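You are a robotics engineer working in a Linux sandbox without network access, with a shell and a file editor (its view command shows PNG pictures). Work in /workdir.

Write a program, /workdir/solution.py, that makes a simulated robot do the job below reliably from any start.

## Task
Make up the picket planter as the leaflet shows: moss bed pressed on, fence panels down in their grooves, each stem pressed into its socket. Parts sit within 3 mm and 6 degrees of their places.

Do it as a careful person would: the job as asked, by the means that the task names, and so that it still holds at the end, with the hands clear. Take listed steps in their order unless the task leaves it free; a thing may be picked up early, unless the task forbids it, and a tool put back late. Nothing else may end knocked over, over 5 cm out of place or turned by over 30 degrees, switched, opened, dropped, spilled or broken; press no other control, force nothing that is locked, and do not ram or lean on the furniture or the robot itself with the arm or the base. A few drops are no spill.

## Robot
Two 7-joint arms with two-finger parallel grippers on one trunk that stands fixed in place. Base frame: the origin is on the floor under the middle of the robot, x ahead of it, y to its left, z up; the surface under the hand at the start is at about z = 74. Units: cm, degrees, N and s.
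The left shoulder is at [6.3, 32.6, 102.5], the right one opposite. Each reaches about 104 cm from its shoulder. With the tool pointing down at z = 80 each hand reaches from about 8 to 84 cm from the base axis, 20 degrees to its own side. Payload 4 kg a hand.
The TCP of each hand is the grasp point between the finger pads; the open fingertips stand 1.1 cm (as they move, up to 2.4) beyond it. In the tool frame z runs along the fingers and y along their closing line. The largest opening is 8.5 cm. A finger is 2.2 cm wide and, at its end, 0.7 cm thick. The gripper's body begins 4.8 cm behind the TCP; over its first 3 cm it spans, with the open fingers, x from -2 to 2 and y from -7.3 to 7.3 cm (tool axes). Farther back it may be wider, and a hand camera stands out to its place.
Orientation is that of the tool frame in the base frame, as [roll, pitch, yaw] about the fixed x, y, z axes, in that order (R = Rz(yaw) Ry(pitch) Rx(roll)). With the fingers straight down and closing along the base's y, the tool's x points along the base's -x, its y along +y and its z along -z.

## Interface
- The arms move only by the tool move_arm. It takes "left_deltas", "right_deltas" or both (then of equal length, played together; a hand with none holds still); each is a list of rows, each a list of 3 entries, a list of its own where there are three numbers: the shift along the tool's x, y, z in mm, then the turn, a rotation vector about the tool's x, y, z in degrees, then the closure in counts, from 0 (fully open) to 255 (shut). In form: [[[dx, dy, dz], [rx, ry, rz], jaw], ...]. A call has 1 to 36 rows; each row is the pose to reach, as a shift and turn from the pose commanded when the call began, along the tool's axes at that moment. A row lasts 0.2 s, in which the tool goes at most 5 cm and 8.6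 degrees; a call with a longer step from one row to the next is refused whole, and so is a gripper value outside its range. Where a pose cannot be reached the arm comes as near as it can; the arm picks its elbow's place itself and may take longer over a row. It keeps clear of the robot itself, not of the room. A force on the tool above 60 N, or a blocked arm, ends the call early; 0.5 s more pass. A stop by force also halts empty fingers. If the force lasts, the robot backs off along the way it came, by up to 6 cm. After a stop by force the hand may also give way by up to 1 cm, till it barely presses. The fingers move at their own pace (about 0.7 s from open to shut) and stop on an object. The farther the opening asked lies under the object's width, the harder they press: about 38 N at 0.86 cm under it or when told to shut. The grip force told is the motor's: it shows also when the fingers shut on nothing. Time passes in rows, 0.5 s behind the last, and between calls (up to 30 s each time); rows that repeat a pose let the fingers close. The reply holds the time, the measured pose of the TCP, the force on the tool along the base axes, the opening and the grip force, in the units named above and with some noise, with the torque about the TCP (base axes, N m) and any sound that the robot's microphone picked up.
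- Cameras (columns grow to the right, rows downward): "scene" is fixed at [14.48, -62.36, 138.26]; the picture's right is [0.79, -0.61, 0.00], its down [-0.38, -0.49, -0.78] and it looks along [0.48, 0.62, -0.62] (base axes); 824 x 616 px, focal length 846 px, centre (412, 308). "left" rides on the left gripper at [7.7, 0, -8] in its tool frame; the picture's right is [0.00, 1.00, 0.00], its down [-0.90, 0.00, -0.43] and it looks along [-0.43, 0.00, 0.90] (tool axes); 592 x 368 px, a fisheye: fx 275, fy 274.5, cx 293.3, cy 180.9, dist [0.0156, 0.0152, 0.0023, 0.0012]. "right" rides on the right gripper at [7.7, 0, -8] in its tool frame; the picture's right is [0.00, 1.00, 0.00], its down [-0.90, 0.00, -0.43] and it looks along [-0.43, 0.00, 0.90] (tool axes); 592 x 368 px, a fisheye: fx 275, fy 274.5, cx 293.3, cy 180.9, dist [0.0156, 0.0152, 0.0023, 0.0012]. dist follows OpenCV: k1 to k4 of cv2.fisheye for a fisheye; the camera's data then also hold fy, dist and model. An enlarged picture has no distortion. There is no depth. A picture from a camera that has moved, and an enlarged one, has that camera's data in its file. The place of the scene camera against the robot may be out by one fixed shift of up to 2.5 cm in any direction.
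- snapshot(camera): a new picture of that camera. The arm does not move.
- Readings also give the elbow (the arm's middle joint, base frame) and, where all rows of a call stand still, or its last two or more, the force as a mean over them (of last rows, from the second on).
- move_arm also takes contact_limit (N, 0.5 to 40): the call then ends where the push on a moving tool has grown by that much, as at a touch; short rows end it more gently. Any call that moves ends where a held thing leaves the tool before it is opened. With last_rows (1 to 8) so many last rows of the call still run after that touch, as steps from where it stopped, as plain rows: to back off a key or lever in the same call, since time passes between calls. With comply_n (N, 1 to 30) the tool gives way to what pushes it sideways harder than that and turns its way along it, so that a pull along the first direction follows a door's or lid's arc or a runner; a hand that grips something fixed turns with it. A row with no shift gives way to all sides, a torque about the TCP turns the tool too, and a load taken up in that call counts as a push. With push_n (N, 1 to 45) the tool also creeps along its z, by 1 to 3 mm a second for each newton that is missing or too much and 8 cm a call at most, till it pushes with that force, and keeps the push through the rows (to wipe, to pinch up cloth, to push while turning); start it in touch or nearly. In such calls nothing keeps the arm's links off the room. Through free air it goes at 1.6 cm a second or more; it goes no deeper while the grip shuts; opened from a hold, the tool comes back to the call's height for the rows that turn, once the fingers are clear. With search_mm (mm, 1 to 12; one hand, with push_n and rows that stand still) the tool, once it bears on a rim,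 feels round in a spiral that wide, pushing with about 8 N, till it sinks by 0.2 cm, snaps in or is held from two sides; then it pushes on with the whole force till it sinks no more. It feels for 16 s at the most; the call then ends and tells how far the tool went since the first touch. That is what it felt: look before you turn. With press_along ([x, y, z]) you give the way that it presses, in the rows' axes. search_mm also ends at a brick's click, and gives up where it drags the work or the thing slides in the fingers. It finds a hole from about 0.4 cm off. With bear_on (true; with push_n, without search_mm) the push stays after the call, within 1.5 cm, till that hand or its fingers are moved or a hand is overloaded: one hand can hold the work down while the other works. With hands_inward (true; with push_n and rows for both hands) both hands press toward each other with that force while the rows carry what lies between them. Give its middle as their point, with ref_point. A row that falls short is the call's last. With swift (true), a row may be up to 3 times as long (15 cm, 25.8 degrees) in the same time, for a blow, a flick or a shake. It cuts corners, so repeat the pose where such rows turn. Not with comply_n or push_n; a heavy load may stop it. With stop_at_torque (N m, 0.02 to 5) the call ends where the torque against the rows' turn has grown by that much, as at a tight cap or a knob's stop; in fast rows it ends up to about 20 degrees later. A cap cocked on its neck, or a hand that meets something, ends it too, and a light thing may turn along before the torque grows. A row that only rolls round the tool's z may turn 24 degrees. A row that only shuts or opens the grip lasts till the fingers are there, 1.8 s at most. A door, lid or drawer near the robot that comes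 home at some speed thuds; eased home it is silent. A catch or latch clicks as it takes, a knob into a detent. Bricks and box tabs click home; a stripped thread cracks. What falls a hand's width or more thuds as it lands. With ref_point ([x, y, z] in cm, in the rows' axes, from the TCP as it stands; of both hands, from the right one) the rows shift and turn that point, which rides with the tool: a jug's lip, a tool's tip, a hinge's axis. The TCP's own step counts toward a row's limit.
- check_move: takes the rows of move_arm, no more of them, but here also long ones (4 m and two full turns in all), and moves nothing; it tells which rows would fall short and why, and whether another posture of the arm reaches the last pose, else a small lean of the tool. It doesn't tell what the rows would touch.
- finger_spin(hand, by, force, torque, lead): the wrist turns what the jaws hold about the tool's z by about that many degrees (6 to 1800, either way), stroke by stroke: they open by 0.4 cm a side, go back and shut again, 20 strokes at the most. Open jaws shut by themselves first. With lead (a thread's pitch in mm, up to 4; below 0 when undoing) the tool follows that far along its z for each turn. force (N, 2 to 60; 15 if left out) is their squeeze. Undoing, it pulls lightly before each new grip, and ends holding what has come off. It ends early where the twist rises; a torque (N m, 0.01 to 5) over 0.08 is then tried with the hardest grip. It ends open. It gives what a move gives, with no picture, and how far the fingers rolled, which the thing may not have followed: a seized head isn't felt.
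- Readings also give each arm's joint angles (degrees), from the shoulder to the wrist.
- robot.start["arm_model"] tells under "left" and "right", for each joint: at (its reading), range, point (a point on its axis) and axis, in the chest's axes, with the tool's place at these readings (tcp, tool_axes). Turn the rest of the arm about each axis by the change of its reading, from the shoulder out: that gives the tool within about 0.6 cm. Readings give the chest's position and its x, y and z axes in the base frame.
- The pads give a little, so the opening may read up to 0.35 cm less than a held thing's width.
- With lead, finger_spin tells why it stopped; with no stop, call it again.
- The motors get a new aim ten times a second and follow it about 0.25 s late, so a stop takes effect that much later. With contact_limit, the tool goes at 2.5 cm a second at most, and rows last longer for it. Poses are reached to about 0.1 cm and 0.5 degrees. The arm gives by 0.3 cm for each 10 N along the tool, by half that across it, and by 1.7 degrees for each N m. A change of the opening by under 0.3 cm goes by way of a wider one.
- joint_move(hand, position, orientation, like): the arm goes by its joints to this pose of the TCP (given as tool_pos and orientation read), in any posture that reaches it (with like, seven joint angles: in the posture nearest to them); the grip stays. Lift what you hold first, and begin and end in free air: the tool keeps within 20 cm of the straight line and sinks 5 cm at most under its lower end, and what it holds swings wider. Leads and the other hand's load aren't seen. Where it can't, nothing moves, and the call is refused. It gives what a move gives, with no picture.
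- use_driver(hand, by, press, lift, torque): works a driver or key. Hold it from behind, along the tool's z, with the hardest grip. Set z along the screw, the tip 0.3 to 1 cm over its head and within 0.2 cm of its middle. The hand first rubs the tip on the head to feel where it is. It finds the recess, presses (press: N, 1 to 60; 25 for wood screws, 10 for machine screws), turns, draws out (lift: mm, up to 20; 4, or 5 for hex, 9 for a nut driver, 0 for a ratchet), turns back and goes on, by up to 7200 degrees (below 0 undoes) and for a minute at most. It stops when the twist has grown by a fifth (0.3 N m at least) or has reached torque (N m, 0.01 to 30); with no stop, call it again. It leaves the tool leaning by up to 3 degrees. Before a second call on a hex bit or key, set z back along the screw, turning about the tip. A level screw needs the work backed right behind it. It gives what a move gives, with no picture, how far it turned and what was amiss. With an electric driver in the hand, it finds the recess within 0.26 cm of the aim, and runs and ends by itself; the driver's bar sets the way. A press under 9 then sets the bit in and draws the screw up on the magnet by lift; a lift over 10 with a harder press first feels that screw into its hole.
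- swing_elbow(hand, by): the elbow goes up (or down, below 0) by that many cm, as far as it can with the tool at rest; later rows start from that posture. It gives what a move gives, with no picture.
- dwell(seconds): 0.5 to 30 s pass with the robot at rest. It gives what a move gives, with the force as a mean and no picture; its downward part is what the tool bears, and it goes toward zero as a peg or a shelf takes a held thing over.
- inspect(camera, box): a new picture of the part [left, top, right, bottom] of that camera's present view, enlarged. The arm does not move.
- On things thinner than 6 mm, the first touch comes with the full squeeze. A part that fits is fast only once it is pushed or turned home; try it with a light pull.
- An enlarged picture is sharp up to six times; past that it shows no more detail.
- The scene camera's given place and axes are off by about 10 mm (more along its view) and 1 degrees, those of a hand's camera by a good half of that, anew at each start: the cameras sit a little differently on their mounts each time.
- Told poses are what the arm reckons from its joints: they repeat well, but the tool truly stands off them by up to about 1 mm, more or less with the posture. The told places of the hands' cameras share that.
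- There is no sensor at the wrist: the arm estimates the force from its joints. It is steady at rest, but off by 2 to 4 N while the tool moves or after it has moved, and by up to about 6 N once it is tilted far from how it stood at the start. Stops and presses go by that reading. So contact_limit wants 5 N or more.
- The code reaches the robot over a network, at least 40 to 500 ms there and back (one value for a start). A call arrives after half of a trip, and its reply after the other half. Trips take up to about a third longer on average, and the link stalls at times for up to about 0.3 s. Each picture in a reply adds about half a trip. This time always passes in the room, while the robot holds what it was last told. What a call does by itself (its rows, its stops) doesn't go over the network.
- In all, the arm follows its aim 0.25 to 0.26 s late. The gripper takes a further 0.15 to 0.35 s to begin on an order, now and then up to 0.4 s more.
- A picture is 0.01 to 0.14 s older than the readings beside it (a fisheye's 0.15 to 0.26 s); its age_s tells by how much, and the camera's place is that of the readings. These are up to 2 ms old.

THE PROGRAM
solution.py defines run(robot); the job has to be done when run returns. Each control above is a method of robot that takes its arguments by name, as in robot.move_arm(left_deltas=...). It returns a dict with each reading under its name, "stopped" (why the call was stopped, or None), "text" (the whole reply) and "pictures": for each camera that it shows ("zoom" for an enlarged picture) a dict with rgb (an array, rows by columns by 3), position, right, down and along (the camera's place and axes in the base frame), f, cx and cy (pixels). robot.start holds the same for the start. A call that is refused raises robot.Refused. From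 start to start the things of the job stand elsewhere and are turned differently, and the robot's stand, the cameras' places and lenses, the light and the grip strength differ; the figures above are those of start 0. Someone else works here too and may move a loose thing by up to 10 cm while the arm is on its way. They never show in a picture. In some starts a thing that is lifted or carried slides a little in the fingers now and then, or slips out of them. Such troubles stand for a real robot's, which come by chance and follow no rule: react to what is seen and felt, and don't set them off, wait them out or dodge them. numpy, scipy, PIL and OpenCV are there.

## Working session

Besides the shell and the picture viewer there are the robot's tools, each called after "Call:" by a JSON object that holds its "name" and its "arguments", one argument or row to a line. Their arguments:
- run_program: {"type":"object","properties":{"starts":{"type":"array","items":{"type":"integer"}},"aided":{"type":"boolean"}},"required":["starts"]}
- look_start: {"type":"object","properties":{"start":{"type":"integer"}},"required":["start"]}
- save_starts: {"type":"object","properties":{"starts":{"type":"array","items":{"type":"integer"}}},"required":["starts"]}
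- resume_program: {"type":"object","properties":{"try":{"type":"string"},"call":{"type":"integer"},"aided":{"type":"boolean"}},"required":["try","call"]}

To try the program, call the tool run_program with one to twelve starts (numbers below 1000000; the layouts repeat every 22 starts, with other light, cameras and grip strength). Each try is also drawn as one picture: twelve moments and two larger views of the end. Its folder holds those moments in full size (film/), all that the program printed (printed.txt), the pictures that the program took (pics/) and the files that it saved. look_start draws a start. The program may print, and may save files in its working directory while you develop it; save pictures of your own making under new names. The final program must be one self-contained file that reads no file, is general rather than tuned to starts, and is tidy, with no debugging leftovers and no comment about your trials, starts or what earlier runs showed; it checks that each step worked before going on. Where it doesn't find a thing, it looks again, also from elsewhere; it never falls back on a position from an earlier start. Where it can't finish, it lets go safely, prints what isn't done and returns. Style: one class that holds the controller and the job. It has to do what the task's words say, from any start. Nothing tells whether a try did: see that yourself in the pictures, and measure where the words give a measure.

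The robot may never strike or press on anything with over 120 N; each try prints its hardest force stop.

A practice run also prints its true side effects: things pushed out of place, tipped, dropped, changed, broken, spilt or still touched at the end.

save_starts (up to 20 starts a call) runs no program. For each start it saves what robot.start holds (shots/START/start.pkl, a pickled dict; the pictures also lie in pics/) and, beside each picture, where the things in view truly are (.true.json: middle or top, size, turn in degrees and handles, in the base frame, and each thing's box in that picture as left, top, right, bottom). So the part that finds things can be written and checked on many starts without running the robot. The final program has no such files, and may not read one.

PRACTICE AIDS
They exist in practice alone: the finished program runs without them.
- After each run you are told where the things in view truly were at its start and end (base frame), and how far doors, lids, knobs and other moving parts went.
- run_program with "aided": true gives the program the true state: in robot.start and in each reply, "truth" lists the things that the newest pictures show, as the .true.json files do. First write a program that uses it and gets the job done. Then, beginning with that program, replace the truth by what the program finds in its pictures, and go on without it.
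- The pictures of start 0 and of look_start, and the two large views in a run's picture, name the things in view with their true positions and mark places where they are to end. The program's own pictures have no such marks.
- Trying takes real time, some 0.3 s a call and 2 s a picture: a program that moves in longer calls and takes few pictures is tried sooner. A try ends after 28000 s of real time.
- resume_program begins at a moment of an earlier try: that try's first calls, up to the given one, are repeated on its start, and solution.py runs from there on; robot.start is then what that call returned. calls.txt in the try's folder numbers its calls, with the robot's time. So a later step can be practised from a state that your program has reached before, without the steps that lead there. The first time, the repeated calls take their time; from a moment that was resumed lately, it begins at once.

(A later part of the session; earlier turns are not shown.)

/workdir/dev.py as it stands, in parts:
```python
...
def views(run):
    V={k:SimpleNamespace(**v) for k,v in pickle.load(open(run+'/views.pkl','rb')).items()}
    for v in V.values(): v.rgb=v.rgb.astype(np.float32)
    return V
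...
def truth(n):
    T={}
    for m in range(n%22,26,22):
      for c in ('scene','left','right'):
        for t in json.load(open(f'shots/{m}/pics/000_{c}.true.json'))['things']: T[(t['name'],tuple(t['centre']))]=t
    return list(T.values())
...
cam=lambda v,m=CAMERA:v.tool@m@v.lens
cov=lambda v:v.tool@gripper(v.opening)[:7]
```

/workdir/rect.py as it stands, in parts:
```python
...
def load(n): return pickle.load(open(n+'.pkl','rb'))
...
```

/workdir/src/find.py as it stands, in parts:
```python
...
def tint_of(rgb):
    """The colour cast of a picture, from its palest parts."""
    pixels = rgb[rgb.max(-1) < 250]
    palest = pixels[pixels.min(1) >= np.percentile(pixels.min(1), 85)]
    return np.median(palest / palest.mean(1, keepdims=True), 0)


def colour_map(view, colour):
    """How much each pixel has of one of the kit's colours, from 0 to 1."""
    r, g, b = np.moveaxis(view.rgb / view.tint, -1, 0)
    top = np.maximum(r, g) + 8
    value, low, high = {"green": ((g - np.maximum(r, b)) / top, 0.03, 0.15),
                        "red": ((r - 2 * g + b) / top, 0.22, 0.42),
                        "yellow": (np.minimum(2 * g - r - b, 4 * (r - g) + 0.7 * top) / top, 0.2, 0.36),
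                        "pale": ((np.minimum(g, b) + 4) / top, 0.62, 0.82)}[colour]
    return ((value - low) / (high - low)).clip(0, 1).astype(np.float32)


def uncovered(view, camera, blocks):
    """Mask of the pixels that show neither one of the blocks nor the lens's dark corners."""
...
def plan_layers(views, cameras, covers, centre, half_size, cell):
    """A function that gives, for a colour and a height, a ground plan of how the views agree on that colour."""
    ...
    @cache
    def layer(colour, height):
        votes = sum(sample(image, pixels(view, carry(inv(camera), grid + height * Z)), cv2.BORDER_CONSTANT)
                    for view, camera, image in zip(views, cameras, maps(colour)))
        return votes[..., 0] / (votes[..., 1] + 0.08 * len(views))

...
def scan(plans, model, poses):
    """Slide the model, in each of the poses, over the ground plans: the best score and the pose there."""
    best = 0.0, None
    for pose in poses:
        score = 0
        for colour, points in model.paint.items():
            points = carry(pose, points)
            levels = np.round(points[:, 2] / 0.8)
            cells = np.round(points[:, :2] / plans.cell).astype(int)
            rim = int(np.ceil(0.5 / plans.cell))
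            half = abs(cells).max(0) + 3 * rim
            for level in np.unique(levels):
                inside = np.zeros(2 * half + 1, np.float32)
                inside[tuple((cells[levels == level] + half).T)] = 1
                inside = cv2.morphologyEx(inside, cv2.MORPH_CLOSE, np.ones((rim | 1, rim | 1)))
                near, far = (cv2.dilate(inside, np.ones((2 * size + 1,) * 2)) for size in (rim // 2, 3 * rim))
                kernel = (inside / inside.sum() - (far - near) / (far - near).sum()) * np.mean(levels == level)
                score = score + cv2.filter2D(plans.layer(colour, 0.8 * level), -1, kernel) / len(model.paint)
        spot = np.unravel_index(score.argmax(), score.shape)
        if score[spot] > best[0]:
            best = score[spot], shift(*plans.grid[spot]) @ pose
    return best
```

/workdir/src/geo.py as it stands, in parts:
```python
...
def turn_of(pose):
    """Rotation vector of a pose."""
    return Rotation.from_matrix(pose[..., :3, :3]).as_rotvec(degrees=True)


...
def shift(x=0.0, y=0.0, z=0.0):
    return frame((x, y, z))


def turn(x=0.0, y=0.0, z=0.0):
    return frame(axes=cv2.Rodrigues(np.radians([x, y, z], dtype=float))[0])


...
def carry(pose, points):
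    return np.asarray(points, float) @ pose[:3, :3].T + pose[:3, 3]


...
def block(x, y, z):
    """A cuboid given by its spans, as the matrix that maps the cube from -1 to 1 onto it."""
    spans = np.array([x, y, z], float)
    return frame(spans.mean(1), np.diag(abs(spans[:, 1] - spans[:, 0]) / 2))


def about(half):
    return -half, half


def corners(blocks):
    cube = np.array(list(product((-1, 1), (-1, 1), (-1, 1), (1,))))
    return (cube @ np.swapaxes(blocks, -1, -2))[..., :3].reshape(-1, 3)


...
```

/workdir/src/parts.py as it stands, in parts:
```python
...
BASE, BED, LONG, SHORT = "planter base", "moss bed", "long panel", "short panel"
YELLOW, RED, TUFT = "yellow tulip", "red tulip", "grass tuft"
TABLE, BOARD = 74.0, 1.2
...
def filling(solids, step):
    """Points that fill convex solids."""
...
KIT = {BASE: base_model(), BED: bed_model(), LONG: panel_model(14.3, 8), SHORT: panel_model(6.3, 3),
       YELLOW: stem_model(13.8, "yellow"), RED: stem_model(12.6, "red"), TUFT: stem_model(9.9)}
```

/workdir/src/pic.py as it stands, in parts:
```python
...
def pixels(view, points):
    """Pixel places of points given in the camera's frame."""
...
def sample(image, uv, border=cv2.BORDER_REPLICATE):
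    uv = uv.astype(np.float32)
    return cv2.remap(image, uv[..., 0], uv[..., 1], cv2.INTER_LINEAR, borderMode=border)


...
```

```bash
cd /workdir; cat >> src/find.py <<'E'
def find_leaflet(views, cameras, covers, base):
    """The pose of the leaflet's foot: the leaning plane on which its drawings agree in all views."""
    masks = [uncovered(*entry) for entry in zip(views, cameras, covers)]

    def agreement(foot, blur):
        across, up = np.meshgrid(np.arange(-36, 36, 0.6 * blur), np.arange(0.5, 24, 0.6 * blur))
        page = carry(foot @ turn(y=LEAFLET_LEAN), np.dstack([0 * up, across, up]))
        inks = []
        for view, camera, image in zip(views, cameras, images):
            grey, seen = np.moveaxis(sample(image, pixels(view, carry(inv(camera), page)), cv2.BORDER_CONSTANT), -1, 0)
            inks.append(np.tanh(8 * grey) * seen)
        return (np.sum(inks, 0) ** 2 - np.sum(np.square(inks), 0)), across

    best = base @ shift(30, 0, -BOARD)
    for blur, slide, swing in ((1.5, np.arange(-10, 10.1, 1), np.arange(-24, 25, 3)),
                               (0.7, np.arange(-1, 1.1, 0.33), np.arange(-3, 3.1, 1))):
        images = []
        for view, mask in zip(views, masks):
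            grey = np.log(view.rgb.mean(-1) + 20)
            detail = cv2.GaussianBlur(grey, (0, 0), 2 * blur) - cv2.GaussianBlur(grey, (0, 0), 5 * blur)
            images.append(np.dstack([detail, cv2.erode(mask, np.ones((15, 15)))]))
        feet = [best @ shift(x) @ turn(z=angle) for x, angle in product(slide, swing)]
        best = max(feet, key=lambda foot: agreement(foot, blur)[0].sum())
    votes, across = agreement(best, 0.7)
    spread = np.convolve(votes.sum(0), np.ones(int(38 / 0.42)), "same")
    return best @ shift(y=across[0, spread > 0.97 * spread.max()].mean())


E
sed -i 's/^SOCKETS = .*/&\nLEAFLET_LEAN = 27/' src/parts.py
cat > t2.py <<'E'
from dev import *
CAL=pickle.load(open('CAL.pkl','rb'))
for r in sorted(glob.glob('runs/010*')):
  V=views(r);n=int(r.split('start')[1]);T=truth(n);B=CAL[n,'left'][1];t0=time.time()
  vs=[v for k,v in V.items() if 'sv' in k]
  for v in vs: v.tint=tint_of(V[v.hand+'_sv1'].rgb)
  C=[cam(v,CAL[n,v.hand][0]) for v in vs];cv=[cov(v) for v in vs]
  L=find_leaflet(vs,C,cv,B);lt=[t for t in T if 'leaflet' in t['name']];t1=time.time()
  o=f"{n} leaf {carry(L,[9.65,0,0])[:2]} {turn_of(L)[2]:.0f} {(lt[0]['centre'][:2],lt[0]['yaw']+90) if lt else ''} |"
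  known=[L@turn(y=27)@block((0,5),about(22),(0,30)),B@KIT[BASE].blocks[0]]
  for kind,count in ((BED,1),(RED,2),(YELLOW,2),(TUFT,2),(LONG,4),(SHORT,2)):
    M=KIT[kind]
    for k in range(count):
      P=plan_layers(vs,C,[np.concatenate([c,known]) for c in cv],B[:2,3]+[7,0],(30,62),.5 if kind not in (LONG,SHORT) else .4)
      yaws=[0] if kind in (RED,YELLOW) else range(0,360,10) if kind==TUFT else range(0,180,5)
      s,pose=scan(P,M,[shift(z=B[2,3]-dz)@turn(z=a)@rest for dz in ((0,1.2) if kind==TUFT else (0,)) for a in yaws for rest in M.rests])
      if kind not in (LONG,SHORT): known+=list(pose@M.blocks)
      else: known.append(pose@block(about(M.half),about(.3),(0,5.8)))
      c=carry(pose,[0,0,{BED:1.7,RED:6.3,YELLOW:6.9,TUFT:4.95}.get(kind,2.9)])
      tt=min([t for t in T if kind.split()[0] in t['name']],key=lambda t:norm(t['centre']-c))
      yaw=np.degrees(np.arctan2(*pose[1::-1,{TUFT:2,BED:1}.get(kind,0)]))+(90 if kind==TUFT else 0)-tt['yaw']; m=360 if kind==TUFT else 180
      o+=f" {kind[0]}{s:.2f}:{norm(c-tt['centre']):.1f}"+(f"/{(yaw+m/2)%m-m/2:.0f}" if len(yaws)>1 else '')
  print(o,round(t1-t0,1),round(time.time()-t1,1))
E
python3 t2.py
```

```text
10 leaf [86.86  6.59] 10 ([86.0, 8.7], 11.0) | m0.67:0.5/-2 r0.58:0.1 r0.56:0.1 y0.49:0.1 y0.47:0.1 g0.62:0.6/-5 g0.56:0.1/0 l0.36:0.2/0 l0.41:0.0/0 l0.42:0.2/0 l0.36:0.4/0 s0.45:0.4/0 s0.37:0.4/0 1.0 8.2
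14 leaf [100.77  -6.77] 2  | m0.73:0.6/0 r0.59:0.1 r0.57:0.1 y0.53:0.1 y0.47:0.1 g0.67:0.5/-3 g0.59:0.3/21 l0.37:0.1/0 l0.38:0.1/0 l0.37:0.1/0 l0.36:0.3/0 s0.46:0.3/0 s0.39:0.7/0 1.0 8.2
16 leaf [76.66 -5.27] 6 ([76.0, -3.1], 7.0) | m0.67:0.1/1 r0.60:0.1 r0.56:0.1 y0.54:0.1 y0.49:0.1 g0.62:1.5/1 g0.56:0.6/-7 l0.40:24.4/-85 l0.37:34.4/-75 l0.37:19.2/85 l0.36:58.2/-90 s0.43:54.6/85 s0.44:48.9/80 1.0 8.1
17 leaf [88.88  8.58] 27  | m0.19:17.5/25 r0.60:0.1 r0.56:0.1 y0.54:0.1 y0.48:0.1 g0.63:0.6/158 g0.49:0.7/173 l0.42:43.9/-65 l0.37:0.2/0 l0.41:0.1/0 l0.41:0.2/0 s0.41:0.1/0 s0.37:40.5/-40 0.9 7.9
23 leaf [89.75  2.91] -15 ([90.3, 5.4], -15.0) | m0.65:0.6/2 r0.58:0.1 r0.55:0.1 y0.53:0.1 y0.45:0.1 g0.66:0.4/-1 g0.61:0.3/159 l0.37:48.2/-90 l0.39:62.4/-90 l0.37:50.8/85 l0.39:36.1/75 s0.41:51.9/85 s0.45:57.7/70 1.0 7.9
27 leaf [ 89.57 -16.34] -4  | m0.65:0.4/-2 r0.56:0.0 r0.53:0.5 y0.47:0.5 y0.44:0.0 g0.63:0.4/-6 g0.59:0.2/0 l0.37:0.1/0 l0.43:0.1/0 l0.43:0.1/0 l0.35:0.3/0 s0.48:0.3/0 s0.40:43.4/-70 0.9 8.0
3 leaf [ 94.68 -13.26] -6  | m0.75:0.1/0 r0.58:0.1 r0.58:0.1 y0.53:0.1 y0.47:0.1 g0.61:0.2/-3 g0.35:1.3/-132 l0.37:0.1/0 l0.40:0.1/0 l0.42:0.1/0 l0.40:0.3/0 s0.46:0.3/0 s0.39:40.4/-60 0.9 8.1
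31 leaf [ 91.88 -19.07] 3  | m0.64:0.4/2 r0.58:0.1 r0.52:0.1 y0.52:0.1 y0.42:0.1 g0.62:0.1/0 g0.62:0.4/1 l0.40:44.3/85 l0.36:0.2/0 l0.38:0.1/0 l0.37:0.2/0 s0.40:45.2/65 s0.39:0.1/-10 1.0 8.2
42 leaf [ 68.2 -32.1] -20 ([81.3, -17.2], 1.0) | m0.13:26.4/41 r0.52:0.0 r0.31:0.0 y0.29:0.0 y0.24:0.5 g0.50:1.4/-4 g0.01:31.4/-128 l0.37:39.4/-90 l0.40:41.0/85 l0.37:0.1/0 l0.42:0.1/0 s0.43:5.6/0 s0.49:5.4/0 0.9 8.3
7 leaf [ 80.74 -10.86] -9 ([81.0, -8.0], -9.0) | m0.66:0.5/1 r0.59:0.1 r0.54:0.1 y0.52:0.1 y0.46:0.1 g0.64:0.1/0 g0.64:0.8/-5 l0.37:0.3/0 l0.40:0.1/0 l0.37:0.1/0 l0.36:0.3/0 s0.47:0.3/0 s0.40:0.6/0 1.0 8.1
```

```bash
cd /workdir; python3 - <<'E'
s=open('src/find.py').read()
s=s.replace('''                        "pale": ((np''','''                        "wood": (np.minimum(r - b, 4 * (r - g)) / top, 0.12, 0.3),
                        "dark": (1 - top / np.median(top), 0.4, 0.7),
                        "pale": ((np''')
s=s.replace('''    def layer(colour, height):
''','''    def layer(colour, height, widest=0):
        if widest:
            return cv2.morphologyEx(layer(colour, height), cv2.MORPH_TOPHAT, np.ones((int(widest / cell) | 1,) * 2))
''')
s=s.replace('''            points = carry(pose, points)
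''','''            points = carry(pose, points)
            widest = round(min(cv2.minAreaRect(points[:, :2].astype(np.float32))[1]) + 3)
''')
s=s.replace('''score = score + cv2.filter2D(plans.layer(colour, 0.8 * level), -1, kernel) / len(model.paint)''','''layer = plans.layer(colour, 0.8 * level, widest)
                score = score + cv2.filter2D(layer, -1, kernel) / len(model.paint)''')
a=s.index('def find_leaflet')
s=s[:a]+'''def find_leaflet(views, cameras, covers, base):
    """The pose of the leaflet's foot: the leaning plane on which the views agree about its drawings."""
    def ink(view, camera, cover, blur):
        grey = np.log(view.rgb.mean(-1) + 20)
        detail = cv2.GaussianBlur(grey, (0, 0), 2 * blur) - cv2.GaussianBlur(grey, (0, 0), 5 * blur)
        coloured = cv2.morphologyEx(1 - colour_map(view, "pale"), cv2.MORPH_OPEN, np.ones((11, 11)))
        return np.tanh(8 * detail) * cv2.erode(uncovered(view, camera, cover) * (coloured < 0.5), np.ones((15, 15)))

    def votes(foot):
        page = carry(foot @ turn(y=LEAFLET_LEAN), np.dstack([0 * up, across, up]))
        seen = [sample(image, pixels(view, carry(inv(camera), page)), cv2.BORDER_CONSTANT)
                for view, camera, image in zip(views, cameras, inks)]
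        return np.sum(seen, 0) ** 2 - np.sum(np.square(seen), 0)

    best = base @ shift(30, 0, -BOARD)
    for blur, slide, swing in ((1.2, 10, 24), (0.7, 1, 3)):
        inks = [ink(*entry, blur) for entry in zip(views, cameras, covers)]
        across, up = np.meshgrid(np.arange(-36, 36, 0.6 * blur), np.arange(0.5, 24, 0.6 * blur))
        steps = product(np.linspace(-slide, slide, 21 if slide > 1 else 7), np.linspace(-swing, swing, 17 if slide > 1 else 7))
        best = max((best @ shift(x) @ turn(z=angle) for x, angle in steps), key=lambda foot: votes(foot).sum())
    along = np.convolve(votes(best).sum(0), abs(across[0]) < 19, "same")
    return best @ shift(y=across[0, along > 0.97 * along.max()].mean())


'''
open('src/find.py','w').write(s)
s=open('t2.py').read()
s=s.replace("  known=[","""  P=plan_layers(vs,C,cv,B[:2,3],(40,70),.5);bd=SimpleNamespace(paint={'wood':filling([corners(block(about(16),about(44),(-.1,0)))],.4)})
  s,pose=scan(P,bd,[B]);o+=f' board{s:.2f} {pose[:2,3]-B[:2,3]}'
  known=[""")
open('t2.py','w').write(s)
E
python3 t2.py
```

```text
10 leaf [86.87  6.61] 10 ([86.0, 8.7], 11.0) | board0.64 [75.99 -0.42] m0.67:0.5/-2 r0.58:0.1 r0.56:0.1 y0.49:0.1 y0.47:0.1 g0.62:0.6/-5 g0.56:0.1/0 l0.26:0.2/0 l0.31:0.0/0 l0.36:0.2/0 l0.29:0.4/0 s0.36:36.1/80 s0.35:0.4/0 1.0 8.3
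14 leaf [100.78  -6.77] 2  | board0.63 [75.55  0.02] m0.73:0.6/0 r0.59:0.1 r0.57:0.1 y0.53:0.1 y0.47:0.1 g0.67:0.5/-3 g0.59:0.3/21 l0.22:0.1/0 l0.25:0.3/0 l0.23:0.1/0 l0.26:0.3/0 s0.37:36.1/80 s0.31:0.3/0 0.9 8.9
16 leaf [76.67 -5.26] 6 ([76.0, -3.1], 7.0) | board0.64 [76.01 -0.03] m0.67:0.1/1 r0.60:0.1 r0.56:0.1 y0.54:0.1 y0.49:0.1 g0.62:1.5/1 g0.56:0.6/-7 l0.38:19.6/85 l0.23:0.1/0 l0.25:0.3/0 l0.23:0.5/0 s0.37:0.3/0 s0.36:36.2/80 1.3 10.9
17 leaf [101.12  -1.04] 4  | board0.67 [76.03 -0.45] m0.61:0.3/0 r0.60:0.1 r0.56:0.1 y0.54:0.1 y0.48:0.1 g0.63:0.6/158 g0.62:0.5/-177 l0.28:72.1/0 l0.27:0.2/0 l0.31:0.1/0 l0.32:0.2/0 s0.36:37.0/80 s0.32:0.1/0 1.3 10.3
23 leaf [89.76  2.91] -15 ([90.3, 5.4], -15.0) | board0.62 [76.03 -0.01] m0.65:0.6/2 r0.58:0.1 r0.55:0.1 y0.53:0.1 y0.45:0.1 g0.66:0.4/-1 g0.61:0.3/159 l0.23:0.3/0 l0.24:0.1/0 l0.24:0.3/0 l0.29:0.1/0 s0.38:36.2/80 s0.31:0.3/0 1.1 11.2
27 leaf [ 89.58 -16.34] -4  | board0.62 [76.01  0.02] m0.65:0.4/-2 r0.56:0.0 r0.53:0.5 y0.47:0.5 y0.44:0.0 g0.63:0.4/-6 g0.59:0.2/0 l0.29:0.1/0 l0.31:0.1/0 l0.31:0.1/0 l0.27:0.3/0 s0.38:0.3/0 s0.38:36.1/80 1.3 10.6
3 leaf [ 94.7  -13.27] -6  | board0.65 [76.   -0.03] m0.75:0.1/0 r0.58:0.1 r0.58:0.1 y0.53:0.1 y0.47:0.1 g0.61:0.2/-3 g0.35:1.3/-132 l0.25:0.3/0 l0.28:0.1/0 l0.25:0.3/0 l0.30:0.1/0 s0.31:0.3/0 s0.31:36.4/-90 1.2 10.7
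31 leaf [ 91.73 -19.12] 2  | board0.64 [76.07  0.04] m0.64:0.4/2 r0.58:0.1 r0.52:0.1 y0.52:0.1 y0.42:0.1 g0.62:0.1/0 g0.62:0.4/1 l0.23:0.2/0 l0.31:0.4/0 l0.24:0.3/0 l0.27:0.4/0 s0.35:23.7/-80 s0.31:7.1/-15 1.2 10.5
42 leaf [ 81.68 -19.02] 0 ([81.3, -17.2], 1.0) | board0.65 [76.01  0.02] m0.60:0.5/1 r0.58:0.0 r0.55:0.0 y0.53:0.0 y0.48:0.0 g0.63:0.4/-4 g0.61:0.8/-8 l0.26:0.1/0 l0.29:0.1/0 l0.31:0.1/0 l0.32:0.3/0 s0.41:40.0/80 s0.37:36.6/80 1.2 10.1
7 leaf [ 80.75 -10.86] -9 ([81.0, -8.0], -9.0) | board0.66 [ 3.99 -0.04] m0.66:0.5/1 r0.59:0.1 r0.54:0.1 y0.52:0.1 y0.46:0.1 g0.64:0.1/0 g0.64:0.8/-5 l0.22:0.3/0 l0.28:0.1/0 l0.26:0.5/0 l0.26:0.3/0 s0.34:36.2/80 s0.32:0.3/0 1.1 9.0
```

```bash
cd /workdir && ls && wc -l src/*.py && cat src/head.py src/geo.py src/body.py
```

```text
CAL.pkl
MT.pkl
PS.pkl
cal1.py
cmp.py
dev.py
ex1.py
ex2.py
ex3.py
ex4.py
ex5.py
ex6.py
ex7.py
ex8.py
ex9.py
fitbase.py
fitbase2.py
fitpad.py
fitpad2.py
fitparts.py
kin.py
lib0.py
lib1.py
mont.py
pics
rect.py
runs
shots
solution.py
src
start0
t.py
t2.py
tab.py
v
   68 src/body.py
  108 src/find.py
  152 src/geo.py
   17 src/head.py
   57 src/job0.py
   91 src/parts.py
   41 src/parts_old.py
  101 src/pic.py
  196 src/vis.py
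  196 src/vis_old.py
 1027 total
"""Make up the picket planter: moss bed, fence panels, tulips and grass tufts.

The hand cameras are calibrated on the planter base and find the parts. One hand sets each part while
the other watches, so the part is measured against the base before it goes in and after.
Units are cm and degrees; poses are 4 x 4 matrices.
"""
from functools import cache
from itertools import product
from types import SimpleNamespace

import cv2
import numpy as np
from numpy.linalg import inv, norm
from scipy import ndimage
from scipy.spatial import ConvexHull
from scipy.spatial.transform import Rotation

# ---------------------------------------------------------------- geometry

X, Y, Z = np.eye(3)


def unit(v):
    return v / (norm(v, axis=-1, keepdims=True) + 1e-12)


def turn_of(pose):
    """Rotation vector of a pose."""
    return Rotation.from_matrix(pose[..., :3, :3]).as_rotvec(degrees=True)


def frame(place=(0, 0, 0), axes=np.eye(3)):
    pose = np.eye(4)
    pose[:3, :3], pose[:3, 3] = axes, place
    return pose


def shift(x=0.0, y=0.0, z=0.0):
    return frame((x, y, z))


def turn(x=0.0, y=0.0, z=0.0):
    return frame(axes=cv2.Rodrigues(np.radians([x, y, z], dtype=float))[0])


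def nudge(six):
    return shift(*six[:3]) @ turn(*six[3:])


def towards(place, z, x):
    """Pose at a place with the given z axis and its x axis as near to x as can be."""
    z = unit(np.asarray(z, float))
    y = unit(np.cross(z, x))
    return frame(place, np.c_[np.cross(y, z), y, z])


def carry(pose, points):
    return np.asarray(points, float) @ pose[:3, :3].T + pose[:3, 3]


def apart(a, b):
    """Distance and angle between two poses."""
    return norm(a[:3, 3] - b[:3, 3]), norm(turn_of(inv(a) @ b))


def between(poses, step=4.0):
    """Poses along straight lines through the given ones, a row of move_arm apart, without the first."""
    path = []
    for a, b in zip(poses, poses[1:]):
        distance, angle = apart(a, b)
        count = int(max(distance / step, angle / 8)) + 1
        change = np.r_[(inv(a) @ b)[:3, 3], turn_of(inv(a) @ b)]
        path += [a @ nudge(change * k / count) for k in range(1, count + 1)]


def block(x, y, z):
    """A cuboid given by its spans, as the matrix that maps the cube from -1 to 1 onto it."""
    spans = np.array([x, y, z], float)
    return frame(spans.mean(1), np.diag(abs(spans[:, 1] - spans[:, 0]) / 2))


def about(half):
    return -half, half


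def corners(blocks):
    cube = np.array(list(product((-1, 1), (-1, 1), (-1, 1), (1,))))
    return (cube @ np.swapaxes(blocks, -1, -2))[..., :3].reshape(-1, 3)


def gaps(moving, fixed, enough=6.0):
    """For each set of moving blocks, how far it is at least from all fixed blocks, up to enough."""
    def separation(axes, a, b):
        reach = abs(axes @ a[..., :3, :3]).sum(-1) + abs(axes @ b[..., :3, :3]).sum(-1)
        return (abs(axes @ (a - b)[..., :3, 3:])[..., 0] - reach).max(-1)

    def sides(blocks):
        return unit(np.swapaxes(blocks[..., :3, :3], -1, -2))

    result = np.full(len(moving), enough)
    which, i, k = np.nonzero(separation(sides(fixed), moving[:, :, None], fixed) < enough)
    a, b = moving[which, i], fixed[k]
    across = unit(np.cross(sides(a)[:, :, None], sides(b)[:, None])).reshape(-1, 9, 3)
    np.minimum.at(result, which, separation(np.concatenate([sides(a), sides(b), across], 1), a, b))
    return result


def screened(points, eye, blocks):
    """Which points have one of the blocks between them and the eye."""
    inverse = inv(blocks)[:, :3]
    start = inverse[..., :3] @ (points + 0.25 * unit(eye - points)).T + inverse[..., 3:]
    rate = (inverse @ np.r_[eye, 1])[..., None] - start + 1e-9
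    a, b = (-1 - start) / rate, (1 - start) / rate
    return (np.minimum(a, b).max(1).clip(0) < np.maximum(a, b).min(1).clip(None, 1)).any(0)


def ring(radius, z, centre=(0, 0), sides=20):
    a = np.arange(sides) * 2 * np.pi / sides
    return np.c_[centre[0] + radius * np.cos(a), centre[1] + radius * np.sin(a), np.full(sides, z)]


def lathe(profile, centre=(0, 0), sides=20):
    return np.vstack([ring(radius, z, centre, sides) for radius, z in profile])


def slab(half_x, half_y, height, radius, bevel):
    """Corner points of a cuboid with rounded upright edges."""
    profile = [(radius - bevel, 0), (radius, bevel), (radius, height - bevel), (radius - bevel, height)]
    return np.vstack([lathe(profile, centre, 12) for centre in product(about(half_x - radius), about(half_y - radius))])


def shape(solids, step, marks=()):
    """Edge samples of a body made of convex solids and of outlines drawn on its faces."""
    edges, planes = [], []
    for owner, points in enumerate(solids):
        hull = ConvexHull(points)
        normals = hull.equations[:, :3]
        planes.append(np.unique(hull.equations.round(5), axis=0))
        for i, k in product(range(len(normals)), range(3)):
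            j = hull.neighbors[i, k]
            if j > i and normals[i] @ normals[j] < 0.9999:
                edges.append((*points[np.delete(hull.simplices[i], k)], normals[i], normals[j], owner))
    for outline, normal in marks:
        for a, b in zip(outline, np.roll(outline, 1, axis=0)):
            out = normal + 0.01 * unit(np.cross(normal, b - a))
            edges.append((a, b, out, out, -1))
    rows = []
    for a, b, n1, n2, owner in edges:
        count = max(1, round(norm(b - a) / step))
        rows += [(a + (b - a) * (k + 0.5) / count, unit(b - a), n1, n2, owner) for k in range(count)]
    columns = zip(("points", "tangent", "n1", "n2", "owner"), map(np.array, zip(*rows)))
    return SimpleNamespace(**dict(columns), planes=planes)


def outline_seen(body, eye):
    """Numbers of the body's edge samples that show from the eye."""
    sight = unit(eye - body.points)
    a, b = (body.n1 * sight).sum(1), (body.n2 * sight).sum(1)
    pick = np.flatnonzero((a * b < 0) | ((body.owner < 0) & (a > 0.2)))
    for owner, faces in enumerate(body.planes):
        depth = body.points[pick] @ faces[:, :3].T + faces[:, 3] - 0.02
        rate = (eye - body.points[pick]) @ faces[:, :3].T + 1e-9
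        enter = np.where(rate < 0, -depth / rate, 0).max(1).clip(0)
        leave = np.where(rate > 0, -depth / rate, 1).min(1).clip(None, 1)
        pick = pick[(enter >= leave) | np.isin(body.owner[pick], (owner, -1))]
    return pick


# ---------------------------------------------------------------- the robot

SIDE = {"left": 1, "right": -1}
OTHER = {"left": "right", "right": "left"}
UPPER_ARM, FOREARM, WRIST = 42.08, 31.44, 30.95
JOINT_LIMITS = np.array([175, 126, 175, 145, 175, 117, 175])
DOWN = turn(x=180)
SHUT, WIDE = 0.0, 8.5
CAMERA = towards((7.7, 0, -8), (-0.4311, 0, 0.9023), Y)
HOUSING = [block(about(3.75), about(3.75), (-13, -8.5)), block(about(4.7), about(4.7), (-36, -13)),
           block((5.6, 9.8), about(1.6), (-12.5, -8.0)), block((-6, -3.5), about(2), (-11.7, -7.8)),
           block((0, 8.5), about(4.5), (-19, -13))]


def fingertip(opening):
    """How far the fingers end beyond the TCP."""
    return np.sqrt(5.7 ** 2 - (opening / 2 - 0.5) ** 2) - 3.25


def gripper(opening):
    """Blocks of the hand in the tool's frame: the six of the fingers first."""
    tip, half = fingertip(opening), opening / 2
    spans = [(1.1, (half, half + 0.7), (tip - 3.75, tip)), (1.1, (half + 0.7, half + 1.35), (tip - 3.75, tip - 0.4)),
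             (1.6, (half, half + 2.4), (tip - 6.3, tip - 3.75))]
    fingers = [block(about(x), side * np.array(y), z) for x, y, z in spans for side in (-1, 1)]
    return np.array(fingers + [block(about(2), about(6.2 + 0.13 * opening), (-10, tip - 6.3))] + HOUSING)


def pad_marks(y, z):
    """The light side faces of the finger pads."""
    face = np.array([(1.1, y[0], z[0]), (1.1, y[1], z[0]), (1.1, y[1], z[1]), (1.1, y[0], z[1])])
    return shape([], 0.1, [(face, X), ((face * [1, -1, 1])[::-1], X)])


PADS = {SHUT: pad_marks((0.095, 0.568), (-1.365, 2.053)), WIDE: pad_marks((4.441, 4.95), (-2.668, 0.759))}


def postures(hand, shoulder, poses):
    """For each tool pose: joint angles with the elbow up, their margin to the limits, and the elbow's place."""
    def bend(direction):
        about_z, about_y = np.arctan2(direction[..., 1], direction[..., 0]), np.arccos(direction[..., 2].clip(-1, 1))
        rotation = Rotation.from_euler("ZY", np.c_[about_z.ravel(), about_y.ravel()]).as_matrix()
        return about_z, about_y, np.swapaxes(rotation.reshape(*about_z.shape, 3, 3), -1, -2)

    side, swivel = SIDE[hand], np.radians(np.arange(-15, 61, 15))[:, None]
    wrist = (poses[:, :3, 3] - WRIST * poses[:, :3, 2] - shoulder)[:, None]
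    span, ahead = norm(wrist, axis=-1, keepdims=True), unit(wrist)
    up = unit(Z - ahead * ahead[..., 2:])
    along = (UPPER_ARM ** 2 - FOREARM ** 2 + span ** 2) / (2 * span)
    out = np.cos(swivel) * up + np.sin(swivel) * side * np.cross(up, ahead)
    elbow = along * ahead + np.sqrt((UPPER_ARM ** 2 - along ** 2).clip(0)) * out
    q1, q2, upper = bend(unit(elbow))
    q3, q4, lower = bend((upper @ unit(wrist - elbow)[..., None])[..., 0])
    tool = lower @ upper @ poses[:, None, :3, :3]
    q5, q6, _ = bend(tool[..., 2])
    q7 = np.arctan2(-tool[..., 2, 1], tool[..., 2, 0])
    angles = np.degrees(np.stack([-side * q1, q2, side * q3, q4, side * q5, q6, side * q7], -1))
    margin = np.minimum(JOINT_LIMITS - abs(angles), 40).min(-1)
    margin = np.min([margin, angles[..., 3] - 12, 2 * angles[..., 5], 2 * angles[..., 1]], 0)
    margin = np.where(span[..., 0] < UPPER_ARM + FOREARM, margin, -20)
    best = np.arange(len(poses)), (margin - 9 * abs(swivel[:, 0] - 0.25)).argmax(1)
    return angles[best], margin[best], shoulder + elbow[best]


def limb(a, b):
    return towards(a, b - a, (1, 0.01, 0)) @ block(about(5), about(5), (-3, norm(b - a) + 3))
```

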